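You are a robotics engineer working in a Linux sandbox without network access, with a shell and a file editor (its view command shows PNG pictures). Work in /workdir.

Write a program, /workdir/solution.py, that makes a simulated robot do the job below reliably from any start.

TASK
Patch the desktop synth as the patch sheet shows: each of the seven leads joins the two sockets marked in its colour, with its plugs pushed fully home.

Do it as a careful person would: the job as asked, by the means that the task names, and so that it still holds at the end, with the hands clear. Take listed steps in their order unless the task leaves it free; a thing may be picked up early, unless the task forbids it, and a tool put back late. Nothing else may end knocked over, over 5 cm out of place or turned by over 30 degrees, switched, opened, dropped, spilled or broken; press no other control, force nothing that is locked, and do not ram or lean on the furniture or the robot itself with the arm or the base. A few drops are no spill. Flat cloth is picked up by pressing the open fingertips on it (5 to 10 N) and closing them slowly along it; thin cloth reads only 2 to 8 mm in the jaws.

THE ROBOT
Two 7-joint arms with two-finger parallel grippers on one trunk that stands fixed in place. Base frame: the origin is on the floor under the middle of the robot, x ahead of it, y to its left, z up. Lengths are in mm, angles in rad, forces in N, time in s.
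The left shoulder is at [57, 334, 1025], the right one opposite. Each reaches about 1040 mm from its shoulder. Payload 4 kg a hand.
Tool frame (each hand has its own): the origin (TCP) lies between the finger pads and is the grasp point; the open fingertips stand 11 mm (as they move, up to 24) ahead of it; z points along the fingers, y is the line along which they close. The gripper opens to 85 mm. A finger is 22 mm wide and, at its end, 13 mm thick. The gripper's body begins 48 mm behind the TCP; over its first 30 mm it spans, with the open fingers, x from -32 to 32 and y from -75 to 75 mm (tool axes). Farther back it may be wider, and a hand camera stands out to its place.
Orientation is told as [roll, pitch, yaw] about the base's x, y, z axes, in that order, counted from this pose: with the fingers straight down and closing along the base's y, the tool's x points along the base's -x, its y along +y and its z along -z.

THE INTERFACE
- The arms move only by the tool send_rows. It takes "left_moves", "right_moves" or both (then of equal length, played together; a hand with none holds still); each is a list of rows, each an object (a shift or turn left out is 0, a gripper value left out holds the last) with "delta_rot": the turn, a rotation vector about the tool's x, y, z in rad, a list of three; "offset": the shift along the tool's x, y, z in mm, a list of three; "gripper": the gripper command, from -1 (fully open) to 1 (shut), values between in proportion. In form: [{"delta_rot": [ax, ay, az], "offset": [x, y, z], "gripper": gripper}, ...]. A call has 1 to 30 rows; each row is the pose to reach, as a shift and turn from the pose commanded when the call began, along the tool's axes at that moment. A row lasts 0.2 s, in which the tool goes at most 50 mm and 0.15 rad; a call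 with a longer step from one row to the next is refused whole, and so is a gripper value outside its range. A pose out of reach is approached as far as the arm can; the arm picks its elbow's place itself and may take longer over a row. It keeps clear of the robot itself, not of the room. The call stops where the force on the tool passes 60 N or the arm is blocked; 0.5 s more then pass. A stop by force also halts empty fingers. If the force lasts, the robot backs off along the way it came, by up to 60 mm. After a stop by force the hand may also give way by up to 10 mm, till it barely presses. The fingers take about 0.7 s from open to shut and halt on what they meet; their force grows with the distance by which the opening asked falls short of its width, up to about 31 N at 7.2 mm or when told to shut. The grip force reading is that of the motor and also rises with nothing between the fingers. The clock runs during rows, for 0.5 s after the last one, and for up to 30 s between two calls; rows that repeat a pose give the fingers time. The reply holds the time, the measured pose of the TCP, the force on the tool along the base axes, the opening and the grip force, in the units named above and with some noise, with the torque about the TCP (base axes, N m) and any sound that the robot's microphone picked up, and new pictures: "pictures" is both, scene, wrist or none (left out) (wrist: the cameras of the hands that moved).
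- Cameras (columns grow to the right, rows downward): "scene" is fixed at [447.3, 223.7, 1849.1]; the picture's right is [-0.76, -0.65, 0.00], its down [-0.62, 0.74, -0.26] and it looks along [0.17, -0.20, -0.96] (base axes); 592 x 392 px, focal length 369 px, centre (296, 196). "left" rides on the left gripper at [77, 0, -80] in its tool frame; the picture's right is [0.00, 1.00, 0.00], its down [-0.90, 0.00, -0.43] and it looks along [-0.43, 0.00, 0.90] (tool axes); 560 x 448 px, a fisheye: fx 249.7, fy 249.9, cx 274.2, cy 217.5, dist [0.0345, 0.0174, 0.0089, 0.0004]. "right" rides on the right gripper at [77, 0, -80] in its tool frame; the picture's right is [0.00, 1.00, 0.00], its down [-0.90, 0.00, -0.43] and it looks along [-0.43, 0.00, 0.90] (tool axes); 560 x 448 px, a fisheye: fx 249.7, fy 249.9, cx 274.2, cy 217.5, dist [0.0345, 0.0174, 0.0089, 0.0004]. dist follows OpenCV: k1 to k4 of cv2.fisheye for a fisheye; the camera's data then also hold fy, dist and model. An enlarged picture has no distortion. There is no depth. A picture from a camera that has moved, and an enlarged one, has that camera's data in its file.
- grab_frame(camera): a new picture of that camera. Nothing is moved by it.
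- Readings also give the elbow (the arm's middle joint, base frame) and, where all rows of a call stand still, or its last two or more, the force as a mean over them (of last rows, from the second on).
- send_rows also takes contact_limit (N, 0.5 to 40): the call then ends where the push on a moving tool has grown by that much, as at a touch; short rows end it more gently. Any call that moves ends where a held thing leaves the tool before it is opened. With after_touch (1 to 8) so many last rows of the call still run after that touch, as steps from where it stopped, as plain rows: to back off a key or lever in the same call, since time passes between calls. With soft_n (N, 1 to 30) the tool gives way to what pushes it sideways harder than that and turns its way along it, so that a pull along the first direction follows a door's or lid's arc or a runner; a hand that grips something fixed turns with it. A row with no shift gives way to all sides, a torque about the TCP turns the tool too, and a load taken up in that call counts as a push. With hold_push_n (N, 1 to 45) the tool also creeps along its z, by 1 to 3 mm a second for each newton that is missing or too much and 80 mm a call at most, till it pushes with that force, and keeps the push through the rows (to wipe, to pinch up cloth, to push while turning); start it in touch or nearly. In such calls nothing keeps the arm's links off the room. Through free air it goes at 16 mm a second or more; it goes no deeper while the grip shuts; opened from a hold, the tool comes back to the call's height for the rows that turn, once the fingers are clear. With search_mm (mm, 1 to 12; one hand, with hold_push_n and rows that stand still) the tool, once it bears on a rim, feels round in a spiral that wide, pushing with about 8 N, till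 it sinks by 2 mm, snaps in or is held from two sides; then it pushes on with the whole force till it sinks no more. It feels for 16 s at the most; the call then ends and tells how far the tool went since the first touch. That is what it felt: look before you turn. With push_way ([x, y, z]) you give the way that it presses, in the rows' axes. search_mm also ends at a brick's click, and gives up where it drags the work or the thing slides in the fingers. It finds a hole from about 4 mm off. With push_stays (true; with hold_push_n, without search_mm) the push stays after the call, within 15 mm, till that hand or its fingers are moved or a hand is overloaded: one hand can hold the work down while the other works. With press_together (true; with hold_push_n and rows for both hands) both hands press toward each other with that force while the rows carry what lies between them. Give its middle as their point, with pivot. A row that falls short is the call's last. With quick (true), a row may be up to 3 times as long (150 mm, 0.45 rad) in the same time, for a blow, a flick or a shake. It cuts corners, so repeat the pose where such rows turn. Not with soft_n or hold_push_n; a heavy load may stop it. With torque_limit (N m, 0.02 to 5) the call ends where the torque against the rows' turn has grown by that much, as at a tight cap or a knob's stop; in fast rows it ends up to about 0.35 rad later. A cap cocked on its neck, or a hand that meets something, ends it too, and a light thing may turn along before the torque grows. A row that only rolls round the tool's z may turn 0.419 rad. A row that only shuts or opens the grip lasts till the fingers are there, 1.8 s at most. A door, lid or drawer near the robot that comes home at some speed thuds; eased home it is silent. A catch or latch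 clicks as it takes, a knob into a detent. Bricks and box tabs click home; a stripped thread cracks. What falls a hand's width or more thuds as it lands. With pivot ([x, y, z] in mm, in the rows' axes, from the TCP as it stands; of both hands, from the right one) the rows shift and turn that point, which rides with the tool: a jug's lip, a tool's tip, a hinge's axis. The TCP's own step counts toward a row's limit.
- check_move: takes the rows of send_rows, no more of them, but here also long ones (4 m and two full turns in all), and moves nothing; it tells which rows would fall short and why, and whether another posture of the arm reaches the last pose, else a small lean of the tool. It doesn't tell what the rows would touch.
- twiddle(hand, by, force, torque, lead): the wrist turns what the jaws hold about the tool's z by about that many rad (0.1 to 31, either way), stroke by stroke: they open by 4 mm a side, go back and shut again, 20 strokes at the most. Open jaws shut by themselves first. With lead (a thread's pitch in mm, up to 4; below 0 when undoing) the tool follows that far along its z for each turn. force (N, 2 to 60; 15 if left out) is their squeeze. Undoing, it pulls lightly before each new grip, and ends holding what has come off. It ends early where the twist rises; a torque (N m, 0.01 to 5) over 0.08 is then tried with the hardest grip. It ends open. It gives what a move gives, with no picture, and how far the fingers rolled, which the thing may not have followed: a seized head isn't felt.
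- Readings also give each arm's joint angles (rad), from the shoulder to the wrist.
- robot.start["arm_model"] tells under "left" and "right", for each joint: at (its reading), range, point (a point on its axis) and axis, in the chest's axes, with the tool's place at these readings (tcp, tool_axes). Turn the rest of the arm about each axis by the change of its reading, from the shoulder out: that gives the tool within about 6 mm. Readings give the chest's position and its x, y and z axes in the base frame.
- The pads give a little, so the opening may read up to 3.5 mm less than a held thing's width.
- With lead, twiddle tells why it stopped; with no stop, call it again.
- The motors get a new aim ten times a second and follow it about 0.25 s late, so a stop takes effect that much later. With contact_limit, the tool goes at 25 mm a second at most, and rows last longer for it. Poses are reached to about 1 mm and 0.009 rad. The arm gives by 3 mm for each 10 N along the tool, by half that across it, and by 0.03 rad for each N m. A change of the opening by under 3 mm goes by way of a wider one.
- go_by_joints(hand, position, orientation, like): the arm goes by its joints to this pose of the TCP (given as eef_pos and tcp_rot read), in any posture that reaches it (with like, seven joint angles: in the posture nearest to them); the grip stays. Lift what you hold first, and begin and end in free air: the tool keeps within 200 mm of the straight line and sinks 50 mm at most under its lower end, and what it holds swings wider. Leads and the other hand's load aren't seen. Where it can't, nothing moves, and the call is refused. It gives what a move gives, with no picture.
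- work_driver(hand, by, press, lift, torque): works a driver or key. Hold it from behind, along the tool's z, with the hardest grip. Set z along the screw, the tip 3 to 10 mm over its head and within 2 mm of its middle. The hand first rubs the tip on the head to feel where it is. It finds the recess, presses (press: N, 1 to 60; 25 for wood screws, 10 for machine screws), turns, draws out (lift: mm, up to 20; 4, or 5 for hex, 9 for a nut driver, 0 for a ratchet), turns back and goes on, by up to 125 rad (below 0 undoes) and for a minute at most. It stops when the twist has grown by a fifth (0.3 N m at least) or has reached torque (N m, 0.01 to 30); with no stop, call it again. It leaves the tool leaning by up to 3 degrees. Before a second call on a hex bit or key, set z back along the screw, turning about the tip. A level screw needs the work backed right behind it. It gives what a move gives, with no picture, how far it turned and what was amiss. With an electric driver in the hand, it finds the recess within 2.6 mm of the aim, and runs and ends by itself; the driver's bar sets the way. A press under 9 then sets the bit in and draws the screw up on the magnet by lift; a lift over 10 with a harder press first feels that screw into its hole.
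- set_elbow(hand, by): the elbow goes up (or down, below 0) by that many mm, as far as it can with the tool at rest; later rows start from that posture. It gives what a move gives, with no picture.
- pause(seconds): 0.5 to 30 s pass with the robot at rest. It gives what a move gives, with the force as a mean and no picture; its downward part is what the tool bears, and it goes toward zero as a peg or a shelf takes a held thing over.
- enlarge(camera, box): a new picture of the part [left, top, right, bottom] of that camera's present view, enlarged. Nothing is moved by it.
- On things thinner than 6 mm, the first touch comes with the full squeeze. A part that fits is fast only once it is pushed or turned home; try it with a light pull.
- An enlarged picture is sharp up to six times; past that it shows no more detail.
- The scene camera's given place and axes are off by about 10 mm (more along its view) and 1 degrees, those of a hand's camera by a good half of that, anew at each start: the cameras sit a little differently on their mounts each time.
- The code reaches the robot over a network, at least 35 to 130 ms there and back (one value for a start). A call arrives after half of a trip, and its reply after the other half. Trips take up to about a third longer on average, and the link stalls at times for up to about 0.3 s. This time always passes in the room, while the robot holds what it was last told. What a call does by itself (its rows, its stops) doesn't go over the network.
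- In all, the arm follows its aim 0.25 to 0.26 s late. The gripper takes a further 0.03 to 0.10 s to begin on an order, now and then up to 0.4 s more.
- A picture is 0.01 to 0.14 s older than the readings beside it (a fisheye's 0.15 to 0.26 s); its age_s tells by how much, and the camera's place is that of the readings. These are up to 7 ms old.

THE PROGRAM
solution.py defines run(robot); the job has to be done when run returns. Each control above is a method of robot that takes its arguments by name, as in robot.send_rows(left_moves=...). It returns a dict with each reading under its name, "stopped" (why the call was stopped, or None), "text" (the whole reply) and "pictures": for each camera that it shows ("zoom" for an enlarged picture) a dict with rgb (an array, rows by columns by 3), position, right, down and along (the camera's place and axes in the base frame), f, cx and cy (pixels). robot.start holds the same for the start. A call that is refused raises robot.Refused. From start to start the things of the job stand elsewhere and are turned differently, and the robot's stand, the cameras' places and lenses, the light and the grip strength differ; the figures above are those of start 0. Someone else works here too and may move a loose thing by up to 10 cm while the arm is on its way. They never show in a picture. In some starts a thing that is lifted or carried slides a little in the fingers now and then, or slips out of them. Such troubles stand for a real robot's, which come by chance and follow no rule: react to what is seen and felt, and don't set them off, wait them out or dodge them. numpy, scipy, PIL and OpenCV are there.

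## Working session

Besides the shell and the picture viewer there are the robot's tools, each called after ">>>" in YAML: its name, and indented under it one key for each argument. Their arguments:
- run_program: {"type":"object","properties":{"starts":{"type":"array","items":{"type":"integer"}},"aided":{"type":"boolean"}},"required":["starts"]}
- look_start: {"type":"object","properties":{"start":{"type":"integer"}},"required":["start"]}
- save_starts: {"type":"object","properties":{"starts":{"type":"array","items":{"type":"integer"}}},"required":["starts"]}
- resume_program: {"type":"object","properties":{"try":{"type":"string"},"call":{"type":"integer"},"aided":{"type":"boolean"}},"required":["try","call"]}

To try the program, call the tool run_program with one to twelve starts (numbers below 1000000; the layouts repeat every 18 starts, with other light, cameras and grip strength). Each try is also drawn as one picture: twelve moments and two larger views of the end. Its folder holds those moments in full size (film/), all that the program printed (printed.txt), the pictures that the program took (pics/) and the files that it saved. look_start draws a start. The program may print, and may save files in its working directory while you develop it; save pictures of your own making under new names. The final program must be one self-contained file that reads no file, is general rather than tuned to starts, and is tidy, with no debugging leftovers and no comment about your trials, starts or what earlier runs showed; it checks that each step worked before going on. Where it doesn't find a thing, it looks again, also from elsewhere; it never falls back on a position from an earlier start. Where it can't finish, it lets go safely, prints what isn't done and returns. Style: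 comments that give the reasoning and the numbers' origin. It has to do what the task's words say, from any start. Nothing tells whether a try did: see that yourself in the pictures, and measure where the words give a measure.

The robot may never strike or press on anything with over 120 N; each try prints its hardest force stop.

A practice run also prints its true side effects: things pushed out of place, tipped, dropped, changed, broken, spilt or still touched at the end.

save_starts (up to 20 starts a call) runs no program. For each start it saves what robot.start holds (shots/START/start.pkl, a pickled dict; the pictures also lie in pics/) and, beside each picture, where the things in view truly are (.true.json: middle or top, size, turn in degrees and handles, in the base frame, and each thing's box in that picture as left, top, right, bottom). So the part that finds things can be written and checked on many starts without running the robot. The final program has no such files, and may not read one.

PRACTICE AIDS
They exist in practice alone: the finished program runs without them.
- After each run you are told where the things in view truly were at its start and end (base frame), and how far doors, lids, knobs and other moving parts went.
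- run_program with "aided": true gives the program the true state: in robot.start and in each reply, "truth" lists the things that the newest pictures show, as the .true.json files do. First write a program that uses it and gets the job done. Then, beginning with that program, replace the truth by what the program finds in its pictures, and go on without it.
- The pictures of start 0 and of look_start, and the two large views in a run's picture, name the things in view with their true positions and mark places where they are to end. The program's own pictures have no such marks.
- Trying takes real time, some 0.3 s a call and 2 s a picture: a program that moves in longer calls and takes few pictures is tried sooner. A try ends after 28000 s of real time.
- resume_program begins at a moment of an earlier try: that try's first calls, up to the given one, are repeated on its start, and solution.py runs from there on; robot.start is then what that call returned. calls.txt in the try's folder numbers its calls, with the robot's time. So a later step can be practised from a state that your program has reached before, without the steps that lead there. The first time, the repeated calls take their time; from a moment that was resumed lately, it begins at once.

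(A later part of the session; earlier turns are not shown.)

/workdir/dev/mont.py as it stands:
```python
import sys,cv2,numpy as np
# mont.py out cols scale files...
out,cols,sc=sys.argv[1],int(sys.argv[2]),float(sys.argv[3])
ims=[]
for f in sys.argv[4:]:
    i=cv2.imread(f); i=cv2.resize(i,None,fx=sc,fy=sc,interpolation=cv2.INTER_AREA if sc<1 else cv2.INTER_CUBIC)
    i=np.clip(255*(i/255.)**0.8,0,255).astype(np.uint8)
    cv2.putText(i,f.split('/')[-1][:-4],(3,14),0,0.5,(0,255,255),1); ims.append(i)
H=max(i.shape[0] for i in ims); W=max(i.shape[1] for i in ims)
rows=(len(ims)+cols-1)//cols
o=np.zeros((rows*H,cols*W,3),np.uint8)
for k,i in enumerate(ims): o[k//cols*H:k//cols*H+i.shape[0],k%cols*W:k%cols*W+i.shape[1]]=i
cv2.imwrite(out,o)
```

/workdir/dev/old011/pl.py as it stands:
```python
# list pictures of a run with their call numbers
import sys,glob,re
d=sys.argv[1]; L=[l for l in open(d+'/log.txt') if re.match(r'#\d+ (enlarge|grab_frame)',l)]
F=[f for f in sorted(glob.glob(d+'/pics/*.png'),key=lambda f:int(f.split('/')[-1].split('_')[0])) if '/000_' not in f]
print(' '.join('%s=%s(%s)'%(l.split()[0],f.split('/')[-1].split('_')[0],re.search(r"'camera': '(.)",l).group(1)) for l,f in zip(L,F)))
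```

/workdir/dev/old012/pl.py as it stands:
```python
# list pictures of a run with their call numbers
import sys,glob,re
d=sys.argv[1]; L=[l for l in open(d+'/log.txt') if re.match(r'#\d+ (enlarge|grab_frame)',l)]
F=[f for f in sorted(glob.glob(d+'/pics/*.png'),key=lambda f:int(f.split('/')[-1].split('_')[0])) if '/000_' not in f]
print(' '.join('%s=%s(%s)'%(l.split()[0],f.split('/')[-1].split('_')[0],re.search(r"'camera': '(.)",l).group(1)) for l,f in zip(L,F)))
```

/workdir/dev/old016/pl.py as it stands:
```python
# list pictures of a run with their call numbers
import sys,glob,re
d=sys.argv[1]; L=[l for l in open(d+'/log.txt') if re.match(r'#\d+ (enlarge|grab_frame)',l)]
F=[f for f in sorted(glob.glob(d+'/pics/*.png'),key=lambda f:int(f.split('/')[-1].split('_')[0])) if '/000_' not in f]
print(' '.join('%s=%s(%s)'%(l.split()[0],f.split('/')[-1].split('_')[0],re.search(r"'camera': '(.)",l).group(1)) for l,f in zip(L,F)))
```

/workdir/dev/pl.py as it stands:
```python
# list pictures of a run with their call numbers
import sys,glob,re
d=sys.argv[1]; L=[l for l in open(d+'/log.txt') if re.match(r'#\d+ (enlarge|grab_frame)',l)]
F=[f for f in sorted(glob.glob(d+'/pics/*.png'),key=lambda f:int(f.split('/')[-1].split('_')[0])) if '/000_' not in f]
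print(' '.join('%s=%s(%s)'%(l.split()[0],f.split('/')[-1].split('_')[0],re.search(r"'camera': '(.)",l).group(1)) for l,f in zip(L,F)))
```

```bash
cd /workdir; cat dev/p3_view.py dev/p4_plug.py; cat dev/dbg.py dev/e8.py dev/e12.py dev/b.sh
```

```text
# --------------------------------------------------------------------------- pictures

# A hand camera's nominal place and axes (columns: right, down, along) in the tool frame.
CAMERA_AT = np.array([77.0, 0.0, -80.0])
CAMERA_AXES = np.array([[0, -0.9024, -0.4309], [1, 0, 0], [0, -0.4309, 0.9024]])


class Mount:
    """What has been learnt about one camera: how it really sits, and its colour cast."""

    def __init__(self):
        self.error = np.zeros(6)           # shift (mm) and turn (1/100 rad) in the camera's axes
        self.cast = np.zeros(2)            # what a grey thing reads in `chroma`


class View:
    """One picture with its camera; pixel middles are at whole numbers."""

    def __init__(self, data, mount):
        self.rgb, self.mount, self.colours = data["rgb"], mount, {}
        self.given_at = np.asarray(data["position"], float)
        self.given_axes = Rotation.from_matrix(
            np.column_stack([data["right"], data["down"], data["along"]])).as_matrix()
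        self.f = np.array([data["f"], data.get("fy", data["f"])])
        self.centre = np.array([data["cx"], data["cy"]]) - 0.5
        self.dist = data.get("dist")
        self.update()

    def update(self):
        self.at = self.given_at + self.given_axes @ self.mount.error[:3]
        self.axes = self.given_axes @ turn(self.mount.error[3:] / 100)

    def tool_pose(self):
        R = self.given_axes @ Rotation.from_matrix(CAMERA_AXES).as_matrix().T
        return self.given_at - R @ CAMERA_AT, R

    def project(self, P):
        d = (np.asarray(P, float) - self.at) @ self.axes
        if self.dist is None:
            return self.centre + self.f * d[..., :2] / np.maximum(d[..., 2:], 1e-3)
        angle = np.arctan2(np.hypot(d[..., :1], d[..., 1:2]), d[..., 2:])
        bent = angle * (1 + sum(k * angle ** (2 * i + 2) for i, k in enumerate(self.dist)))
        return self.centre + self.f * bent * unit(d[..., :2])

    def rays(self, uv):
        """Lines of sight of an enlarged (undistorted) picture."""
        xy = (np.asarray(uv, float) - self.centre) / self.f
        return unit(np.concatenate([xy, np.ones_like(xy[..., :1])], -1)) @ self.axes.T

    def on_level(self, uv, z):
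        d = self.rays(uv)
        return self.at + d * (z - self.at[2]) / d[..., 2:]

    def sees(self, P, border=2):
        uv = self.project(P)
        return np.all((uv > border) & (uv < np.array(self.rgb.shape[1::-1]) - 1 - border), -1)

    def sample(self, image, P):
        """Values of `image` (laid out like the picture) at a 2-D array of points."""
        uv = np.clip(self.project(P), -10, 1e4).astype(np.float32)
        return cv2.remap(image, uv[..., 0], uv[..., 1], cv2.INTER_LINEAR)

    def log_grey(self):
        return np.log(self.rgb.astype(np.float32).mean(-1) + 12)


def level_grid(x0, x1, y0, y1, z, step):
    x, y = np.meshgrid(np.arange(x0, x1, step), np.arange(y0, y1, step), indexing="ij")
    return np.stack([x, y, np.full_like(x, z, dtype=float)], -1)


def camera_pose(target, distance, R, above=0.0):
    """TCP from which the camera has `target` that far away, `above` rad over its axis."""
    sight = R @ CAMERA_AXES @ [0, -np.sin(above), np.cos(above)]
    return np.asarray(target, float) - distance * sight - R @ CAMERA_AT


# --------------------------------------------------------------------------- the sockets

def find_sockets(view, z, region, scales, seated, known=None):
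    """Best match of the 2 x 8 grid of bright rings, with the plugs that are `seated` in it: (score from
    0 to 1, the synth's pose, the 16 places). Another place than the `known` one has to match clearly better."""
    points = level_grid(*region, z, 1.0)
    grey = view.sample(view.log_grey(), points)
    radius = np.hypot(*np.mgrid[-11:12, -11:12])
    ring = np.clip(np.minimum(radius - 3.2, 8.6 - radius), 0, 1).astype(np.float32)
    match = cv2.matchTemplate(np.pad(grey, 11, mode="edge"), ring, cv2.TM_CCOEFF_NORMED)
    match = np.clip(np.nan_to_num(match), 0, 1) ** 2 * view.sees(points, 8)
    # With one end hidden, a grid that is a column off has as many rings; but it reaches onto the wood.
    brown = cv2.blur(view.sample(sum(colour_map(view, name) for name in ("wood", "orange", "red")), points), (15, 15))
    maps = {None: cv2.GaussianBlur(cv2.dilate(match, np.ones((3, 3))), (0, 0), 1.0) - 0.6 * brown}
    for colour in set(seated.values()):    # a plug's colour begins just over the ring and reaches up from it
        below, foot, top = (cv2.blur(view.sample(colour_map(view, colour), points + height * UP), (7, 7))
                            for height in (-6, 2, 28))
        maps[colour] = 0.7 * (1 - below) * foot * top
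    (rows, cols), pad = match.shape, 180
    padded, best = [np.pad(maps[seated.get(k)], pad) for k in range(16)], (-1.0, None, None)
    elsewhere = 0 if known is None else 0.04 * (np.linalg.norm(points[::2, ::2] - known[:3], axis=-1) > 15)
    for yaw, scale in itertools.product(np.radians(np.arange(-30, 31)), scales):
        steps = np.round(socket_grid(np.array([0, 0, 0, yaw]), scale)[:, :2]).astype(int) + pad
        total = sum(image[a:a + rows:2, b:b + cols:2] for image, (a, b) in zip(padded, steps)) / 16 - elsewhere
        if total.max() > best[0]:
            i, j = np.unravel_index(total.argmax(), total.shape)
            pose = np.r_[points[2 * i, 2 * j], yaw]
            best = (total.max(), pose, socket_grid(pose, scale))
    return best


def ring_pixel(view, grey, guess):
    """Middle of the socket ring near `guess`, from its outer edge; None if it is hidden."""
    angles = np.arange(40) * np.pi / 20
    spokes = np.column_stack([np.cos(angles), np.sin(angles), np.zeros(40)])
    terms = np.column_stack([spokes[:, :2], np.ones(40)])
    middle = np.array(guess, float)
    for near, far in ((5, 12), (6, 10.5), (6.5, 10)):
        radii = np.arange(near, far, 0.125)
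        points = middle + spokes[:, None] * radii[:, None]
        if not view.sees(points).all():
            return None
        fall = -ndimage.gaussian_filter1d(view.sample(grey, points), 4, order=1, mode="nearest")
        peak = fall.argmax(1)
        weight = np.clip(fall.max(1) / 0.02, 0, 1) * (peak > 0) * (peak < len(radii) - 1)
        if (weight > 0.5).sum() < 26:
            return None
        w = weight
        for _ in range(4):
            fit = np.linalg.lstsq(terms * w[:, None], radii[peak] * w, rcond=None)[0]
            miss = radii[peak] - terms @ fit
            w = weight / np.hypot(1, miss / 0.3)
        middle[:2] += fit[:2]
    return view.project(middle) if np.median(abs(miss)) < 0.3 and 7.3 < fit[2] < 8.9 else None


def ring_pixels(view, guesses):
    grey = view.log_grey()
    found = {i: ring_pixel(view, grey, guess) for i, guess in enumerate(guesses)}
    return {i: uv for i, uv in found.items() if uv is not None}


def adjust(sightings, synth, mounts):
    """Fit the synth's pose and the cameras' mounting errors to all sightings of rings."""
    # Priors: a mount is off by some 6 mm and 0.01 rad; a ring is measured to 0.3 mm, but the
    # rings of one picture share the error of the arm's pose, so they count for less.
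    prior = np.tile([0.12, 0.12, 0.12, 0.7, 0.7, 0.7], len(mounts))

    def misses(x):
        for k, mount in enumerate(mounts):
            mount.error = x[4 + 6 * k:10 + 6 * k].copy()
        grid, out = socket_grid(x[:4]), [x[4:] * prior]
        for view, rings in sightings:
            view.update()
            seen = view.on_level(list(rings.values()), x[2])
            out.append((seen - grid[list(rings)])[:, :2].ravel())
        return np.concatenate(out)

    start = np.concatenate([synth] + [mount.error for mount in mounts])
    x = least_squares(misses, start, loss="soft_l1", f_scale=0.6).x
    return x[:4], np.sqrt(np.mean(misses(x)[len(prior):] ** 2))


# --------------------------------------------------------------------------- colours

# Each colour as a line from pale (with a highlight on it) to deep, in log(R/G), log(G/B).
# The desk's wood is the reference that takes a camera's colour cast out.
WOOD = np.array([0.22, 0.26])
TINTS = {"red": ((0.55, 0.03), (1.4, 0.0)), "yellow": ((0.12, 0.70), (0.2, 2.2)),
         "white": ((0.02, 0.02), (-0.04, -0.08)), "green": ((-0.42, 0.34), (-1.2, 0.75)),
         "blue": ((-0.16, -0.38), (-0.7, -0.9)), "orange": ((0.47, 0.56), (0.68, 1.25)),
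         "purple": ((0.25, -0.45), (0.65, -1.15)), "wood": ((0.17, 0.20), (0.30, 0.35))}
COLOURS = [name for name in TINTS if name != "wood"]


def chroma(rgb):
    logs = np.log(np.asarray(rgb, np.float32) + 6)
    return logs[..., :2] - logs[..., 1:]


def colour_cast(view, desk_points):
    tint = chroma(view.sample(view.rgb, desk_points))[view.sees(desk_points)]
    return np.median(tint[tint.min(1) > 0.08], axis=0) - WOOD


def tint_gaps(tint):
    """Distance from each entry of TINTS, stacked along a new first axis."""
    gaps = []
    for pale, deep in np.float32(list(TINTS.values())):
        line = deep - pale
        share = np.clip((tint - pale) @ line / (line @ line), 0, 1)
        gaps.append(np.linalg.norm(tint - pale - share[..., None] * line, axis=-1))
    return np.array(gaps)


def colour_map(view, colour):
    """For each pixel, from 0 to 1: how surely it has this colour."""
    if not view.colours:
        smooth = cv2.GaussianBlur(view.rgb.astype(np.float32), (0, 0), 1.0)
        gaps = tint_gaps(chroma(smooth) - view.mount.cast.astype(np.float32))
        weights = np.exp((gaps.min(0) - gaps) / 0.04)
        view.colours = dict(zip(TINTS, weights / weights.sum(0)))
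        # White is a grey that is brighter than the wood around it.
        grey = np.log(smooth.mean(-1) + 12)
        wood = view.colours["wood"] + 1e-4
        around = cv2.blur(grey * wood, (151, 151)) / cv2.blur(wood, (151, 151))
        view.colours["grey"] = view.colours["white"]
        view.colours["white"] = view.colours["grey"] * np.clip((grey - around + 0.2) / 0.3, 0, 1)
    return view.colours[colour]


# --------------------------------------------------------------------------- plugs

# A plug along its axis, from the shoulder that meets the socket: the pin's tip, and where the
# metal collar, the barrel and the conical strain relief end.
TIP, COLLAR, BARREL, RELIEF = 30.0, -4.0, -36.0, -46.0
MIDDLE = (COLLAR + BARREL) / 2
PIN_RADIUS, BARREL_RADIUS = 3.1, 7.0


class Plug:
    def __init__(self, at, way, score=0.0):
        self.at, self.way, self.score = np.array(at, float), unit(way), score

    def point(self, s):
        return self.at + np.multiply.outer(s, self.way)

    def box(self, margin):
        return np.concatenate([corners(self.point(s), margin, margin, margin) for s in (TIP, RELIEF)])

    def moved(self, R, shift=0.0):
        return Plug(R @ self.at + shift, R @ self.way, self.score)

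    def pointed(self, way):
        """The plug turned to this direction about the middle of its barrel."""
        return Plug(self.point(MIDDLE) - MIDDLE * unit(way), way, self.score)


def across(eye, at, way):
    """Unit vectors square to a plug: sideways in the picture, and toward the camera."""
    side = unit(np.cross(way, eye - at))
    return side, np.cross(side, way)


def plug_pattern(colour):
    """Sample points (along, sideways, toward the camera) with weights: the barrel and the start
    of the cable have the colour; what lies beside them and ahead of the barrel has not."""
    rows = []
    for along, sideways, radius, weight in (
            (np.arange(-34, -5, 4.0), (-5.2, -2, 2, 5.2), BARREL_RADIUS, 0.8),
            ((-40, -44, -49, -54), (-1, 1), 2.5, 0.2),
            (np.arange(-34, -5, 4.0), (-9.5, 9.5), 0, -0.7),
            ((-43, -47, -51), (-6.5, 6.5), 0, -0.35),
            ((4, 8, 12, 18), (-6, 6), 0, -0.35),
            ((36, 39, 42) if colour == "white" else (-2, 8, 12), (-1.5, 1.5), 7 if colour != "white" else 0, -0.3)):
        cells = list(itertools.product(along, sideways))
        rows += [(s, t, np.sqrt(max(radius ** 2 - t * t, 0)) if s < 0 else 0, weight / len(cells))
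                 for s, t in cells]
    return np.array(rows)[:, :3], np.array(rows)[:, 3]


def pattern_scores(view, colour, middles, ways):
    """How well plugs with these barrel middles and directions match, up to 1."""
    local, weights = plug_pattern(colour)
    local = local - [MIDDLE, 0, 0]
    axes = np.stack([ways, *across(view.at, middles, ways)], 1)
    return view.sample(colour_map(view, colour), middles[:, None] + local @ axes) @ weights


def find_plugs(view, colour, origin, normal, ways, allowed=None, depths=(0.0,)):
    """Plugs of one colour, best first. Their barrels are looked for in the plane through `origin`
    (or `depths` off it), pointing one of the `ways`; `allowed` tells which places may hold one."""
    share = colour_map(view, colour)
    scale = view.f[0] / np.linalg.norm(origin - view.at)           # pixels to the mm
    thick = ndimage.distance_transform_edt(cv2.GaussianBlur(share, (0, 0), 0.8 * scale) > 0.45)
    rows, cols = np.nonzero(thick[::2, ::2] > 2.0 * scale)
    thick, rays = thick[2 * rows, 2 * cols], view.rays(2 * np.column_stack([cols, rows]))
    reach = (origin - view.at) @ normal / (rays @ normal)
    places, thick = view.at + rays * reach[:, None], thick * reach / view.f[0]
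    keep = (reach > 0) & (thick > 3.4) & (thick < 13)             # wider than a cable, no broad thing
    if allowed is not None:
        keep &= allowed(places)
    places, thick, plugs = places[keep], thick[keep], []
    first, second = np.linalg.svd([normal])[2][1:]
    for _ in range(60):
        if not len(places):
            break
        seed = places[abs(thick - BARREL_RADIUS).argmin()]
        far = np.linalg.norm(places - seed, axis=1) > 11
        places, thick = places[far], thick[far]
        middle, options = seed, np.array(ways)
        for step, shifts in ((4.0, depths), (1.6, (0.0,)), (0.7, (0.0,))):
            middles = np.array([middle + step * (a * first + b * second) + c * unit(middle - view.at)
                                for a in range(-2, 3) for b in range(-2, 3) for c in shifts])
            scores = pattern_scores(view, colour, np.repeat(middles, len(options), 0),
                                    np.tile(options, (len(middles), 1)))
            off_plane = np.repeat(abs((middles - origin) @ normal), len(options))
            i, j = divmod((scores - 0.001 * off_plane).argmax(), len(options))     # ties go to the plane
            middle, way = middles[i], options[j]
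            options = np.array([turn(k * step * 0.015 * normal) @ way for k in range(-2, 3)])
            if scores.max() < 0.2:
                break
        plugs.append(Plug(middle - way * MIDDLE, way, scores.max()))
    best = []
    for plug in sorted(plugs, key=lambda plug: -plug.score):
        barrel = view.project(plug.point([-32, -20, -8]))[:, None]
        if plug.score > 0.35 and all(np.linalg.norm(barrel - view.project(
                other.point(np.arange(RELIEF, 0, 4))), axis=-1).min() > 8 * scale for other in best):
            best.append(plug)
    return best


def white_way_round(view, plug):
    """A bright pin looks like a white cable, but it ends while the cable goes on."""
    middle = plug.point(BARREL / 2)
    spokes = turn(np.radians(np.arange(-45, 46, 1.5))[:, None] * UP) @ plug.way
    reach = np.array([[38], [43], [48]])[..., None] * spokes - BARREL / 2 * plug.way
    ahead, behind = (view.sample(colour_map(view, "white"), middle + sign * reach - 3 * UP).max(1).mean()
                     for sign in (1, -1))
    return Plug(plug.point(BARREL), -plug.way, plug.score) if ahead > behind + 0.25 else plug


def plug_edges(eye, at, way):
    """A plug's edges as seen from `eye`: rows of points, and the direction across each edge."""
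    side, toward = across(eye, at, way)
    sight, gap = unit(eye - at), (eye - at) @ toward
    steps, points, normals = np.linspace(0, 1, 7)[:, None], [], []
    for a, b, radius in ((-34, -27, BARREL_RADIUS), (-25, -18, BARREL_RADIUS), (-14, -11, BARREL_RADIUS),
                         (-10, -8, BARREL_RADIUS), (-7, -5, BARREL_RADIUS), (7, 16, PIN_RADIUS),
                         (17, 26, PIN_RADIUS), (-45, -41, 3.25 + 0.55 * steps)):
        lean = np.mean(radius) / max(gap, 20)
        for sign in (-1, 1):
            rim = radius * (sign * np.sqrt(1 - lean ** 2) * side + lean * toward)
            points.append(at + (a + (b - a) * steps) * way + rim)
            normals.append(sign * side)
    along = unit(way - sight * (sight @ way))
    # The barrel's end is told by its outline beside the relief: the far rim if seen from behind.
    rear = np.sign((eye - at) @ way - BARREL) * toward
    for s, radius, depth, angles in (
            (COLLAR, BARREL_RADIUS, toward, (steps - 0.5) * 1.4),
            (BARREL, BARREL_RADIUS, rear, np.sign(steps - 0.45) * 0.8 + (steps - 0.5) * 0.3),
            (TIP - PIN_RADIUS, PIN_RADIUS, along, (steps - 0.5) * 1.4)):
        points.append(at + s * way + radius * (np.sin(angles) * side + np.cos(angles) * depth))
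        normals.append(along)
    return np.array(points), np.array(normals)


def behind_fingers(eye, pose, points):
    """Which points the closed fingers of a hand at `pose` hide or shade, seen from `eye`."""
    p, R = pose
    eye, rays = (eye - p) @ R, (points - eye) @ R + 1e-9
    hidden = False
    for finger in ([[-12, 6.3, -60], [12, 21, 24]], [[-12, -21, -60], [12, -6.3, 24]]):
        shares = np.sort([(corner - eye) / rays for corner in finger], axis=0)
        hidden = hidden | (shares[0].max(-1) < np.minimum(shares[1].min(-1), 1))
    return hidden


def soften(misses):
    return np.sign(misses) * np.sqrt(np.log1p(misses ** 2))


def fit_plug(view, guess, prior, hidden=None):
    """Refine a plug's pose on its edges. `prior(at, way)` gives further misses, each divided by its
    spread; `hidden(points)` tells what cannot be seen. The score is the share of the edges that fit."""
    first, second = np.linalg.svd([guess.way])[2][1:]
    image = view.rgb.astype(np.float32)

    def pose(x):
        return guess.at + x[:3], unit(guess.way + (x[3] * first + x[4] * second) / 30)

    def edge_misses(x):
        uv = view.project(plug_edges(view.at, *pose(x))[0]).mean(1)
        return np.sum(uv * direction, 1) - wanted

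    x = np.zeros(5)
    for reach in (2.2, 1.2, 0.7, 0.5):
        offsets = np.arange(-2 * reach - 0.6, 2 * reach + 0.61, 0.1)
        points, normals = plug_edges(view.at, *pose(x))
        strips = points[:, :, None] + offsets[:, None] * normals[:, None, None]
        profile = view.sample(image, strips.reshape(-1, len(offsets), 3)).reshape(strips.shape).mean(1)
        slope = np.linalg.norm(ndimage.gaussian_filter1d(profile, 2.0, axis=1, order=1, mode="nearest"), axis=-1)
        peak = np.clip((slope * np.exp(-0.5 * (offsets / reach) ** 2)).argmax(1), 3, len(offsets) - 4)
        near = peak[:, None] + np.arange(-3, 4)
        power = np.take_along_axis(slope, near, 1)
        share = power - power.min(1, keepdims=True) + 1e-6
        middle = view.project(points).mean(1)
        step = view.project(points + normals[:, None]).mean(1) - middle
        direction = step / np.sum(step ** 2, 1, keepdims=True)             # pixels to mm across the edge
        wanted = np.sum(middle * direction, 1) + np.sum(offsets[near] * share, 1) / share.sum(1)
        shown = view.sees(points).all(1) & (True if hidden is None else hidden(points).mean(1) < 0.2)
        weight = np.clip(power.max(1) / 4, 0, 1) * shown
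        wide = max(1.5, 5 * reach - 2)     # an edge that is far off is another thing's and counts little
        x = least_squares(lambda x: np.r_[prior(*pose(x)), wide * soften(weight * edge_misses(x) / 0.1 / wide)], x).x
    plug = Plug(*pose(x), np.sum(np.sqrt(weight) * (abs(edge_misses(x)) < 0.24)) / max(shown.sum(), 7))
    plug.misses, plug.weights = edge_misses(x), weight  # log
    return plug




# ======================= dev only =======================
import pickle as _pk, time as _tm, traceback as _tb
np.set_printoptions(suppress=True, linewidth=220, precision=1)
_LOG = open('log.txt', 'w')
def log(*a):
    print(*a, file=_LOG); _LOG.flush()
class Spy:
    def __init__(s, robot):
        s.r = robot; s.start = robot.start; s.Refused = robot.Refused; s.n = 0; s.calls = []; s.truth = []
    def __getattr__(s, name):
        f = getattr(s.r, name)
        def call(**kw):
            s.n += 1
            try: r = f(**kw)
            except s.Refused as e:
                log('#%d %s REFUSED %s' % (s.n, name, e)); raise
            if 'truth' in r: s.truth = r['truth']
            s.calls.append((s.n, name, kw, {k: v for k, v in r.items() if k != 'pictures'}))
            hs = [h for h in HANDS if h + '_moves' in kw or kw.get('hand') == h]
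            opt = {k: v for k, v in kw.items() if not k.endswith('_moves') and k not in ('position', 'orientation', 'like', 'hand')}
            line = '#%d %s t=%s %s' % (s.n, name, r.get('time', ''), opt or '')
            for h in hs:
                if h + '_eef_pos' in r:
                    line += ' | %s %s F%s w%s q%s e%s' % (h[0], r[h + '_eef_pos'], r[h + '_wrist_force'], r[h + '_width'], [round(a, 2) for a in r[h + '_joint angles']], [int(a) for a in r[h + '_elbow']])
            known = ('time', 'left', 'right', 'chest')
            extra = [l for l in r.get('text', '').split('\n') if not l.startswith(known) and name not in ('enlarge', 'grab_frame')]
            if name == 'check_move': extra = [r['text']]
            log(line, *extra)
            return r
        return call
def P3(v, n=1): return np.round(np.asarray(v, float), n if np.abs(v).max() > 1.5 else 3).tolist()
def truth(b, colour):
    return ' '.join('T%s/%s' % ([int(k) for k in t['centre']], t.get('tilt')) for t in b.robot.truth if t['name'] == colour + ' synth plug')
class Abort(Exception): pass
_log0 = log; _cnt = [0]
def log(*a):
    _log0(*a)
    if a and a[0] == 'TROUBLE':
        _cnt[0] += 1
        if _cnt[0] >= MAXT: raise Abort('too many troubles')
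MAXT = 14
_run = run; _survey = Patcher.survey; _b = []
def _s(b):
    _b.append(b); _survey(b)
    log('synth', b.room.synth.round(3).tolist(), round(b.misfit, 2), 'wall', b.room.walls[0], b.patch)
    log('mounts', [(m.error.round(2).tolist(), m.cast.round(3).tolist()) for m in b.mounts.values()])
    log('lying', {c: len(p) for c, p in b.lying.items()})
Patcher.survey = _s
def run(robot):
    global print
    spy = Spy(robot); t0 = _tm.time(); say = print
    print = lambda *a, **k: say(*a, **k) if k else _log0('PRINT', *a) if ' lead: ' not in a[0] else 0
    try: _run(spy)
    except Exception: log(_tb.format_exc())
    b = _b[0]
    log('END', b.proud, b.open_leads(), 'REAL', round(_tm.time() - t0), 'sim', b.state['time'])
    spy.enlarge(camera='scene', box=[150, 60, 450, 300])
    _pk.dump(spy.calls, open('calls.pkl', 'wb'))
    say('open', b.open_leads(), 'troubles', _cnt[0], 'sim', b.state['time'])
# fault injection (dev only); goes before e8.py
WHITE = {0: (831, -365), 1: (673, -447), 3: (716, -326), 4: (723, -412), 7: (712, -268), 9: (822, -461), 12: (776, -339), 15: (692, -253), 17: (672, -430), 8: (689, -353), 13: (817, -449)}
FAULTS = {0: {1: 'lane', 4: 'second'}, 1: {0: 'over_wait', 3: 'lift'}, 3: {}, 4: {2: 'over_work', 5: 'lane'},
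          7: {3: 'second', 5: 'taker'}, 9: {4: 'over_wait'}, 12: {0: 'second', 6: 'over_work'}, 15: {2: 'lane', 6: 'over_wait'}, 17: {1: 'taker', 5: 'second'}}
_F = {'n': -1, 'done': set(), 'takes': 0, 'leads': []}
def layout_of(b):
    c = [t['centre'] for t in b.robot.start['truth'] if t['name'] == 'white synth lead'][0]
    return min(WHITE, key=lambda k: np.hypot(c[0] - WHITE[k][0], c[1] - WHITE[k][1]))
def inject(b, point, h):
    if FAULTS.get(layout_of(b), {}).get(_F['n']) == point and _F['n'] not in _F['done']:
        _F['done'].add(_F['n']); log('INJECT', point, h)
        b.note(b.robot.send_rows(**{h + '_moves': [{'gripper': 0.2}] * 4 + [{'gripper': 1}] * 4}))
def wrap(name, before=None, after=None):
    f = getattr(Patcher, name)
    def g(self, *a):
        if before: before(self, *a)
        r = f(self, *a)
        if after: after(self, *a)
        return r
    setattr(Patcher, name, g)
def _lead(b, colour):
    if colour not in _F['leads']: _F['leads'].append(colour)
    _F['n'] = _F['leads'].index(colour); _F['takes'] = 0
def _took(b, h, *a):
    _F['takes'] += 1
    if _F['takes'] == 2: inject(b, 'taker', OTHER[h])
def _ins(b, h, *a):
    if len(b.held) == 2:
        inject(b, 'over_wait', OTHER[h]); inject(b, 'over_work', h)
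    else: inject(b, 'second', h)
wrap('patch_lead', _lead)
wrap('pick', after=lambda b, c: inject(b, 'lift', list(b.held)[0]))
wrap('watch_hanging', lambda b, h, *a: inject(b, 'lane', OTHER[h]))
wrap('take', after=_took)
wrap('insert', _ins)
_bg = Patcher.best_grasp
def _best(b, view, plugs):
    if layout_of(b) == 3 and b.colour == 'white' and not b.tried and len(plugs) == 2:
        plugs = [max(plugs, key=lambda p: p.at[1])]
    return _bg(b, view, plugs)
Patcher.best_grasp = _best
#!/bin/bash
cd /workdir/dev; cat p1_base.py p2_arm.py p3_view.py p4_plug.py p4b_sheet.py p5_move.py p6_survey.py "$@" > ../solution.py; python -m py_compile ../solution.py
```

```bash
cd /workdir; for s in 189 187 192 183; do echo == $s; grep -E "^(LEAD|INJECT|TROUBLE|INSPECT|SYNTH|PRINT|LOST|STRETCH|END)|heard: .*(pop|thud)" runs/019_start$s/log.txt | cut -c1-170; done; cat dev/win.sh
```

```text
== 189
LEAD yellow {'left': 1, 'right': 11} t 88.0
LEAD white {'left': 2, 'right': 12} t 265.1
LEAD green {'left': 10, 'right': 3} t 424.8
LEAD blue {'left': 5, 'right': 14} t 569.2
LEAD purple {'left': 13, 'right': 7} t 708.2
INJECT over_wait right
LOST right
#450 send_rows t=848.5 {'contact_limit': 40} | r [666.6, -164.0, 891.6] F[-0.1, 0.5, -1.0] w13.5 q[0.25, 0.65, 0.16, 1.6, -0.67, 0.56, -2.11] e[308, -275, 1357] heard: po
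TROUBLE purple the dangling purple plug moves away from the left hand t 959.8
TROUBLE purple the dangling purple plug moves away from the left hand t 998.1
TROUBLE purple the dangling purple plug does not keep still t 1186.8
TROUBLE purple the dangling purple plug moves away from the left hand t 1240.7
TROUBLE purple the left jaws closed to 0.0 mm, not on a barrel t 1268.5
LEAD red {'left': 0, 'right': 9} t 1816.3
LEAD orange {'left': 6, 'right': 15} t 1954.6
INSPECT doubts set() proud [] gone [] {'snap': 13, 'pop': 0}
LEAD purple {'left': 13, 'right': 7} t 2180.6
TROUBLE purple the purple plug is no longer where it was t 2192.4
TROUBLE purple the purple plug is no longer where it was t 2209.3
TROUBLE purple the purple plug is no longer where it was t 2227.7
TROUBLE purple the purple plug is no longer where it was t 2244.4
TROUBLE purple the purple plug is no longer where it was t 2262.5
TROUBLE purple the purple plug is no longer where it was t 2282.8
TROUBLE purple the purple plug is no longer where it was t 2305.3
TROUBLE purple the purple plug is no longer where it was t 2327.7
TROUBLE purple the purple plug is no longer where it was t 2346.7
END set() ['purple'] REAL 5454 sim 2346.7
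== 187
LEAD yellow {'left': 1, 'right': 11} t 89.5
LEAD purple {'left': 13, 'right': 7} t 231.1
LEAD white {'left': 2, 'right': 12} t 375.2
LEAD red {'left': 0, 'right': 9} t 533.0
INJECT second left
#338 send_rows t=670.4  | l [722.0, 200.0, 944.2] F[0.6, 0.2, 0.9] w0.1 q[-0.01, 0.66, -0.03, 1.49, -0.77, 0.61, -1.86] e[314, 338, 1358] heard: thud
TROUBLE red the red plug did not go into its socket t 678.4
LOST left
#356 send_rows t=716.0 {'contact_limit': 40} | r [675.0, 151.8, 895.3] F[0.4, -0.4, -1.7] w14.1 q[0.89, 0.99, 0.64, 0.99, -0.79, 0.87, -2.62] e[285, -57, 1255] heard: pop
LEAD green {'left': 10, 'right': 3} t 827.2
LEAD orange {'left': 6, 'right': 15} t 988.7
INJECT taker left
#546 send_rows t=1082.3  | l [567.9, 77.8, 1145.6] F[0.3, 0.9, -0.2] w0.2 q[0.56, 0.52, 0.47, 0.92, -0.48, 1.62, -2.05] e[243, 221, 1387] heard: thud
LOST left
LEAD blue {'left': 5, 'right': 14} t 1562.9
INSPECT doubts set() proud [3, 3] gone [3] {'snap': 13, 'pop': 0}
LEAD orange {'left': 6, 'right': 15} t 1749.3
TROUBLE orange two pictures of the dangling orange plug disagree t 1832.9
TROUBLE orange no orange plug was seen dangling t 1887.9
INSPECT doubts set() proud [] gone [] {'snap': 15, 'pop': 0}
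PRINT All seven leads are patched.
END set() [] REAL 4378 sim 2094.8
== 192
LEAD yellow {'left': 1, 'right': 11} t 91.3
INJECT second left
TROUBLE yellow the yellow plug did not go into its socket t 215.9
#116 send_rows t=240.2 {'contact_limit': 40} | r [671.2, 17.9, 895.7] F[-0.5, 0.5, 0.3] w14.1 q[0.7, 0.74, 0.43, 1.57, -1.2, 0.45, -1.91] e[280, -147, 1331] heard: pop
TROUBLE yellow the right jaws closed to 11.5 mm, not on a barrel t 323.6
TROUBLE yellow the left jaws closed to 0.2 mm, not on a barrel t 385.4
#215 send_rows t=422.3 {'contact_limit': 40} | r [724.9, 93.8, 894.7] F[0.2, 0.2, -0.3] w14.1 q[0.7, 0.91, 0.4, 1.2, -0.92, 0.56, -2.27] e[318, -120, 1281] heard: pop
TROUBLE yellow two pictures of the dangling yellow plug disagree t 462.4
LEAD white {'left': 2, 'right': 12} t 552.2
LEAD green {'left': 10, 'right': 3} t 709.8
LEAD blue {'left': 5, 'right': 14} t 856.4
LEAD purple {'left': 13, 'right': 7} t 993.5
LEAD red {'left': 0, 'right': 9} t 1150.9
LEAD orange {'left': 6, 'right': 15} t 1295.8
INJECT over_work left
TROUBLE orange the orange plug did not go into its socket t 1408.8
INSPECT doubts set() proud [] gone [] {'snap': 16, 'pop': 0}
PRINT All seven leads are patched.
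END set() [] REAL 3477 sim 1546.0
== 183
LEAD yellow {'left': 1, 'right': 11} t 89.0
LEAD green {'left': 10, 'right': 3} t 232.7
LEAD white {'left': 2, 'right': 12} t 383.6
TROUBLE white the left jaws closed to 6.8 mm, not on a barrel t 452.5
TROUBLE white the dangling white plug does not keep still t 484.8
TROUBLE white the dangling white plug does not keep still t 524.1
LEAD purple {'left': 13, 'right': 7} t 677.0
LEAD red {'left': 0, 'right': 9} t 819.1
LEAD orange {'left': 6, 'right': 15} t 962.9
LEAD blue {'left': 5, 'right': 14} t 1113.3
INSPECT doubts set() proud [] gone [3] {'snap': 14, 'pop': 0}
PRINT All seven leads are patched.
END set() [] REAL 2853 sim 1311.4
#!/bin/bash
# win.sh RUN 'start regex' nlines [width]
awk -v p="$2" -v n="$3" '$0 ~ p {f=1} f{print; if(++k>=n*1.6)exit}' runs/$1/log.txt | sed -E 's/ q\[[^]]*\] e\[[^]]*\]//g; s/np.float64//g; s/send_rows/rows/; s/go_by_joints/joints/; s/stops so far[^|]*N//; s/stops so far: [0-9]*//; s/stopped in row ([0-9]*) \((l|r)[a-z]* hand\): the force on the tool changed.*/STOP\1\2/; s/\{.contact_limit.: ([0-9]*)\}/L\1/; s/ t=([0-9]*)\.[0-9]//; s/([0-9][0-9])\.[0-9]/\1/g; s/\), \(\[.*\)\] T/)..] T/' | grep -v -E "enlarge|pause|   grasp|   step|rings" | head -$3 | cut -c1-${4:-170}
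```

```bash
cd /workdir; dev/win.sh 019_start189 'TROUBLE purple the left jaws closed to 0.0' 110 190
```

```text
TROUBLE purple the left jaws closed to 0.0 mm, not on a barrel t 1268
#717 rows  | l [630, -21, 1006] F[0.9, 0.2, -0.2] w85
#718 joints  | l [648, 136, 1198] F[1.0, 0.4, 0.0] w85
  hanging left [([621, -46, 954], [-0.371, -0.017, -0.928], 1.0, 0.46), ([829, -54, 1013], [0.475, 0.197, -0.858], 0.58, 0.25), ([585, -259, 1063], [-0.273, -0.04, -0.961], 0.51, 0.35)] 
  hanging left [([622, -61, 937], [-0.414, -0.01, -0.91], 1.0, 0.85)] 
  hanging left [([622, -59, 939], [-0.402, -0.033, -0.915], 1.0, 0.85)] 
#725 rows  | l [552, -2.6, 1035] F[-0.6, 0.0, -0.3] w56
  hanging left [([626, -71, 931], [-0.507, 0.193, -0.84], 1.0, 0.89), ([613, -54, 940], [-0.37, -0.062, -0.927], 0.55, 0.47)] 
  hanging left [([626, -71, 930], [-0.507, 0.192, -0.841], 1.0, 0.84), ([626, -71, 930], [-0.507, 0.191, -0.841], 0.55, 0.84)] 
  stereo -2.2
#729 rows  | l [620, -65, 944] F[0.3, 0.3, 0.1] w56
  hanging left [([635, -88, 933], [-0.581, 0.461, -0.671], 1.0, 0.63), ([631, -76, 932], [-0.506, 0.2, -0.839], 0.55, 0.44)] 
  hanging left [([634, -83, 931], [-0.579, 0.458, -0.674], 1.0, 0.75), ([631, -81, 929], [-0.576, 0.476, -0.665], 0.55, 0.7)] 
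  hanging left [([632, -83, 932], [-0.577, 0.469, -0.669], 1.0, 0.75), ([632, -83, 932], [-0.577, 0.469, -0.668], 0.55, 0.75)] 
  hanging left [([634, -85, 931], [-0.579, 0.455, -0.676], 1.0, 0.68), ([632, -83, 932], [-0.576, 0.464, -0.673], 0.55, 0.75)] 
  moved [12, -5.8, 0.6] bow -12
#737 rows  | l [611, -56, 972] F[0.5, -0.7, -1.1] w56
#738 rows  | l [619, -63, 944] F[-0.7, 0.1, 0.0] w56
  hanging left [([619, -82, 937], [-0.479, 0.129, -0.868], 0.95, 0.84), ([622, -65, 937], [-0.433, 0.031, -0.901], 0.55, 0.47)] 
  hanging left [([625, -71, 931], [-0.518, 0.247, -0.819], 1.0, 0.84), ([603, -67, 949], [-0.499, 0.181, -0.848], 0.55, 0.63)] 
  moved [-0.473, -0.497, -0.553] bow -12
#742 rows  | l [619, -63, 945] F[0.7, 0.2, 0.0] w13
#743 rows  | l [592, 19, 968] F[0.6, 0.2, 0.5] w13 | r [586, -75, 1146] F[1.0, -0.1, -0.1] w13
#744 rows  | l [592, 19, 968] F[0.0, -0.2, 0.6] w85
#745 rows  | l [572, 48, 1018] F[-0.1, 0.2, 0.2] w85
#746 joints  | l [648, 136, 1198] F[0.1, 0.4, -0.3] w85
  hanging left [([599, -57, 936], [-0.487, 0.019, -0.873], 0.99, 0.69), ([828, -53, 1014], [0.411, 0.195, -0.891], 0.56, 0.37), ([846, -59, 897], [0.545, 0.093, -0.833], 0.49, 0.4)] 
  hanging left [([602, -69, 937], [-0.482, 0.038, -0.875], 1.0, 0.95)] 
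  hanging left [([608, -69, 937], [-0.462, 0.025, -0.887], 1.0, 0.96)] 
  hanging left [([631, -51, 935], [-0.414, 0.026, -0.91], 1.0, 0.81), ([624, -85, 996], [0.067, 0.039, -0.997], 0.44, 0.32)] 
  hanging left [([623, -57, 939], [-0.434, 0.027, -0.9], 1.0, 0.96)] 
  hanging left [([623, -57, 939], [-0.435, 0.029, -0.9], 1.0, 0.96)] 
#759 rows  | l [554, -0.0, 1035] F[-0.2, 0.2, -0.7] w55
  hanging left [([626, -67, 930], [-0.51, 0.191, -0.839], 1.0, 0.79), ([600, -39, 960], [-0.404, -0.018, -0.915], 0.55, 0.43)] 
  hanging left [([627, -67, 930], [-0.509, 0.189, -0.839], 1.0, 0.74), ([627, -67, 930], [-0.51, 0.189, -0.839], 0.55, 0.74)] 
  stereo -2.8
#763 rows  | l [620, -62, 945] F[-0.5, 0.2, 0.2] w55
  hanging left [([632, -78, 930], [-0.565, 0.429, -0.705], 1.0, 0.68), ([612, -58, 944], [-0.562, 0.37, -0.74], 0.55, 0.45)] 
  hanging left [([636, -81, 931], [-0.574, 0.42, -0.703], 1.0, 0.68), ([632, -78, 932], [-0.565, 0.415, -0.713], 0.55, 0.68)] 
  hanging left [([635, -80, 931], [-0.574, 0.422, -0.701], 1.0, 0.75), ([632, -78, 930], [-0.585, 0.447, -0.676], 0.55, 0.68)] 
  moved [15, -4.8, -0.5] bow -12
#769 rows  | l [609, -52, 971] F[0.7, -0.6, -0.7] w55
#770 rows  | l [619, -59, 944] F[0.4, -0.9, -0.5] w55
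  hanging left [([622, -79, 937], [-0.503, 0.162, -0.849], 0.95, 0.83), ([633, -72, 927], [-0.55, 0.313, -0.774], 0.55, 0.52)] 
  hanging left [([630, -68, 932], [-0.503, 0.187, -0.844], 1.0, 0.95), ([599, -58, 954], [-0.545, 0.303, -0.782], 0.55, 0.45)] 
  hanging left [([628, -64, 932], [-0.533, 0.232, -0.814], 1.0, 0.79), ([628, -64, 932], [-0.533, 0.232, -0.814], 0.55, 0.79)] 
  moved [-0.2, 3.4, 0.5] bow -12
#776 rows  | l [619, -59, 944] F[-0.2, -0.2, -0.4] w13
#777 rows  | l [591, 21, 969] F[0.2, -0.2, -0.7] w13 | r [585, -75, 1146] F[0.0, 0.6, 0.5] w13
#778 rows  | l [592, 20, 970] F[0.1, -1.2, -0.1] w84
#779 rows  | l [573, 49, 1019] F[-0.6, -0.1, -0.2] w84
#780 joints  | l [648, 137, 1198] F[0.8, 0.3, 0.1] w84
  hanging left [([596, -75, 935], [-0.502, 0.008, -0.865], 0.95, 0.74), ([637, -115, 921], [0.136, 0.171, -0.976], 0.59, 0.41), ([815, -40, 1025], [0.595, -0.222, -0.772], 0.59, 0.49)] 
  hanging left [([614, -55, 938], [-0.422, -0.013, -0.906], 1.0, 0.89), ([658, -102, 937], [0.447, 0.009, -0.894], 0.61, 0.39)] 
  hanging left [([640, -52, 934], [-0.377, 0.022, -0.926], 0.95, 0.83)] 
  hanging left [([622, -58, 938], [-0.448, 0.053, -0.892], 1.0, 0.89)] 
  hanging left [([622, -59, 937], [-0.46, 0.081, -0.884], 1.0, 0.91)] 
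#791 rows  | l [553, -3.5, 1032] F[1.0, -0.2, -0.4] w56
  hanging left [([625, -67, 930], [-0.505, 0.184, -0.843], 1.0, 0.79), ([611, -54, 945], [-0.512, 0.184, -0.839], 0.55, 0.58)] 
  hanging left [([625, -67, 930], [-0.504, 0.182, -0.844], 1.0, 0.79), ([625, -67, 930], [-0.504, 0.182, -0.844], 0.55, 0.79)] 
  stereo -1.7
#795 rows  | l [620, -61, 946] F[0.1, -0.8, -1.1] w56
  hanging left [([631, -73, 932], [-0.579, 0.46, -0.673], 0.98, 0.75), ([628, -71, 928], [-0.569, 0.402, -0.718], 0.55, 0.56)] 
  hanging left [([636, -80, 932], [-0.573, 0.419, -0.704], 1.0, 0.74), ([628, -73, 935], [-0.582, 0.474, -0.66], 0.55, 0.58)] 
  hanging left [([632, -77, 932], [-0.587, 0.483, -0.65], 1.0, 0.68), ([629, -74, 934], [-0.578, 0.468, -0.669], 0.55, 0.58)] 
  hanging left [([632, -77, 932], [-0.586, 0.48, -0.653], 1.0, 0.7), ([629, -74, 934], [-0.577, 0.465, -0.671], 0.55, 0.63)] 
  moved [11, -3.1, 0.9] bow -12
#803 rows  | l [611, -51, 972] F[0.6, 0.3, 0.4] w56
#804 rows  | l [617, -60, 944] F[-0.3, -0.8, -0.3] w56
  hanging left [([620, -75, 938], [-0.478, 0.106, -0.872], 0.92, 0.73), ([628, -68, 930], [-0.523, 0.269, -0.808], 0.55, 0.43)] 
  hanging left [([630, -68, 932], [-0.509, 0.19, -0.84], 1.0, 0.74), ([617, -73, 942], [-0.46, 0.082, -0.884], 0.55, 0.42)] 
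  hanging left [([627, -67, 932], [-0.523, 0.212, -0.826], 1.0, 0.89), ([627, -67, 932], [-0.523, 0.212, -0.826], 0.55, 0.89)] 
  moved [1.208, 1.392, 0.257] bow -12
#810 rows  | l [617, -60, 944] F[0.2, -0.3, -0.6] w13
#811 rows  | l [592, 20, 971] F[-0.1, 0.6, -0.5] w13 | r [585, -75, 1147] F[0.4, 0.4, 0.1] w13
#812 rows  | l [592, 20, 971] F[0.1, 0.0, 0.3] w85
#813 rows  | l [571, 48, 1020] F[0.3, 0.2, 0.1] w85
#814 joints  | l [648, 136, 1198] F[-0.4, -0.3, 0.4] w85
  hanging left [([618, -25, 946], [-0.351, -0.031, -0.936], 0.99, 0.59), ([824, -49, 1018], [0.438, 0.186, -0.88], 0.58, 0.4), ([634, -19, 1021], [0.323, 0.113, -0.94], 0.56, 0.42)] 
  hanging left [([613, -51, 937], [-0.448, 0.008, -0.894], 1.0, 0.91)] 
  hanging left [([628, -53, 943], [-0.376, -0.056, -0.925], 1.0, 0.85)] 
  hanging left [([622, -60, 936], [-0.453, 0.06, -0.89], 1.0, 0.97)] 
  hanging left [([623, -57, 940], [-0.467, 0.104, -0.878], 1.0, 0.95)] 
  hanging left [([623, -57, 939], [-0.443, 0.045, -0.896], 1.0, 0.91)] 
#827 rows  | l [553, -1.1, 1035] F[-0.2, -0.2, 0.3] w56
  hanging left [([625, -67, 931], [-0.506, 0.185, -0.843], 1.0, 0.79), ([618, -56, 936], [-0.392, -0.035, -0.919], 0.55, 0.4)] 
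  hanging left [([626, -66, 930], [-0.507, 0.186, -0.842], 1.0, 0.79), ([626, -66, 930], [-0.507, 0.186, -0.842], 0.55, 0.79)] 
  stereo -1.9
#831 rows  | l [620, -59, 945] F[0.3, 0.3, 0.2] w56
  hanging left [([629, -73, 933], [-0.571, 0.448, -0.688], 1.0, 0.63), ([618, -58, 942], [-0.438, 0.066, -0.897], 0.55, 0.6)] 
```

```bash
cd /workdir; ls runs/019_start189 runs/019_start189/film; python dev/pl.py runs/019_start189 | tail -40 | tr '\n' ' ' | cut -c1-1500
```

```text
runs/019_start189:
calls.pkl
calls.txt
film
film.png
log.txt
pics
printed.txt
solution.py

runs/019_start189/film:
00_0s.png
01_67s.png
02_122s.png
03_222s.png
04_364s.png
05_561s.png
06_813s.png
07_1003s.png
08_1236s.png
09_1603s.png
10_1977s.png
11_2347s.png
#4=007(r) #6=009(r) #7=010(r) #9=013(r) #11=015(r) #13=018(r) #16=022(l) #17=023(l) #19=025(l) #21=028(l) #23=030(l) #26=034(r) #28=037(r) #29=038(r) #31=040(r) #32=041(r) #35=045(l) #37=048(l) #40=052(r) #42=055(r) #46=060(l) #55=072(r) #57=074(r) #59=076(r) #61=079(r) #68=087(l) #70=089(l) #72=092(l) #74=094(l) #76=096(l) #80=101(l) #102=127(r) #145=174(r) #147=176(r) #150=180(r) #162=193(l) #164=195(l) #166=198(l) #168=200(l) #175=208(r) #177=210(r) #179=212(r) #181=214(r) #185=219(l) #206=241(r) #223=260(r) #225=262(r) #228=265(r) #239=277(l) #241=279(l) #243=281(l) #245=283(l) #252=291(r) #254=293(r) #256=295(r) #258=297(r) #260=299(r) #264=303(l) #284=325(r) #305=347(r) #309=351(l) #312=354(l) #323=366(r) #325=368(r) #327=370(r) #329=372(r) #336=380(l) #338=382(l) #340=384(l) #342=386(l) #346=390(l) #364=409(r) #381=427(r) #385=431(l) #388=434(l) #398=445(r) #400=447(r) #402=449(r) #404=451(r) #411=459(l) #413=461(l) #415=463(l) #417=465(l) #422=470(l) #442=491(r) #446=495(r) #457=507(l) #459=509(l) #461=511(l) #463=513(l) #465=515(l) #467=517(l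) #469=519(l) #472=522(l) #474=524(l) #476=526(l) #478=528(l) #485=536(l) #487=538(l) #489=540(l) #491=542(l) #493=544(l) #495=546(l) #497=548(l) #499=550(l) #501=552(l) #504=555(l) #506=557(l) #508=559(l) #511=562(l) #513=565(l) #515=567(l) #523=575(l) #525=577(l) #527=579(l) #529=581(l) #531=583(l) #533=585(l) #536=588(l) #538=590(l) #540=592(l) #542=594(l) #550=603(l) #552=605(l) #554=607(l) #556=609(l) #558=611(l) #560=613(l)
```

```bash
cd /workdir; python dev/pl.py runs/019_start189 | tr ' ' '\n' | grep -E "^#(72[0-9]|73[0-9]|74[0-9])=" | tr '\n' ' '; python dev/pl.py runs/019_start189 | tr ' ' '\n' | tail -12 | tr '\n' ' '; ls runs/019_start189/pics | tail -12; dev/win.sh 019_start189 'LEAD purple.* t 2180' 24 220
```

```text
#720=777(l) #722=779(l) #724=781(l) #726=783(l) #728=785(l) #730=787(l) #732=789(l) #734=791(l) #736=794(l) #739=797(l) #741=799(l) #748=806(l) #1293=1361(r) #1296=1364(r) #1300=1368(r) #1302=1370(r) #1305=1373(r) #1309=1378(r) #1311=1380(r) #1314=1383(r) #1318=1387(r) #1320=1389(r) #1323=1392(r) #1324=1393(s) 983_zoom.json
983_zoom.png
985_zoom.json
985_zoom.png
993_zoom.json
993_zoom.png
995_zoom.json
995_zoom.png
997_zoom.json
997_zoom.png
999_zoom.json
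999_zoom.png
LEAD purple {'left': 13, 'right': 7} t 2180
#1245 joints  | r [642, -134, 1000] F[0.6, -0.3, 0.3] w85
  synth check right 0.4 4 [0.1, 1.7, 0.0, -0.0] 1.8
#1247 joints  | r [653, -456, 953] F[-0.1, -0.2, -0.2] w85
#1249 rows  | r [653, -456, 952] F[0.0, 0.3, 0.3] w40
#1250 joints  | r [647, -474, 885] F[-0.3, 1.3, 0.3] w40
TROUBLE purple the purple plug is no longer where it was t 2192
#1253 rows  | r [647, -474, 885] F[-0.1, 0.0, 0.4] w85
#1254 joints  | r [648, -144, 1000] F[0.3, -0.2, 0.3] w85
  synth check right 0.39 4 [-0.123, 0.774, 0.0, -0.002] 1.0
#1256 joints  | r [648, -455, 962] F[-0.8, -0.7, -0.3] w85
#1258 rows  | r [647, -454, 962] F[0.4, 0.2, 0.4] w39
#1259 joints  | r [645, -474, 885] F[-0.4, 0.2, -0.1] w39
TROUBLE purple the purple plug is no longer where it was t 2209
#1262 rows  | r [646, -474, 885] F[0.1, 0.6, 0.4] w84
#1263 joints  | r [649, -144, 1001] F[-0.1, 0.3, 0.6] w84
  synth check right 0.38 4 [0.363, 1.115, 0.0, -0.002] 1.3
#1265 joints  | r [647, -453, 962] F[0.3, 0.3, 0.4] w84
#1267 rows  | r [647, -454, 962] F[-0.2, -1.3, 0.7] w39
#1268 joints  | r [646, -474, 885] F[-0.3, -0.5, -0.7] w39
TROUBLE purple the purple plug is no longer where it was t 2227
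```

```bash
cd /workdir; python dev/pl.py runs/019_start189 | tr ' ' '\n' | grep -E "^#(124[0-9]|125[0-9])=" | tr '\n' ' '; P=runs/019_start189/pics; python dev/mont.py v/a.png 3 0.75 $P/781_zoom.png $P/785_zoom.png $P/791_zoom.png $P/799_zoom.png $P/1389_zoom.png $P/1392_zoom.png
```

```text
#1241=1308(l) #1244=1311(r) #1246=1313(r) #1248=1315(r) #1251=1319(r) #1255=1323(r) #1257=1325(r) 
```

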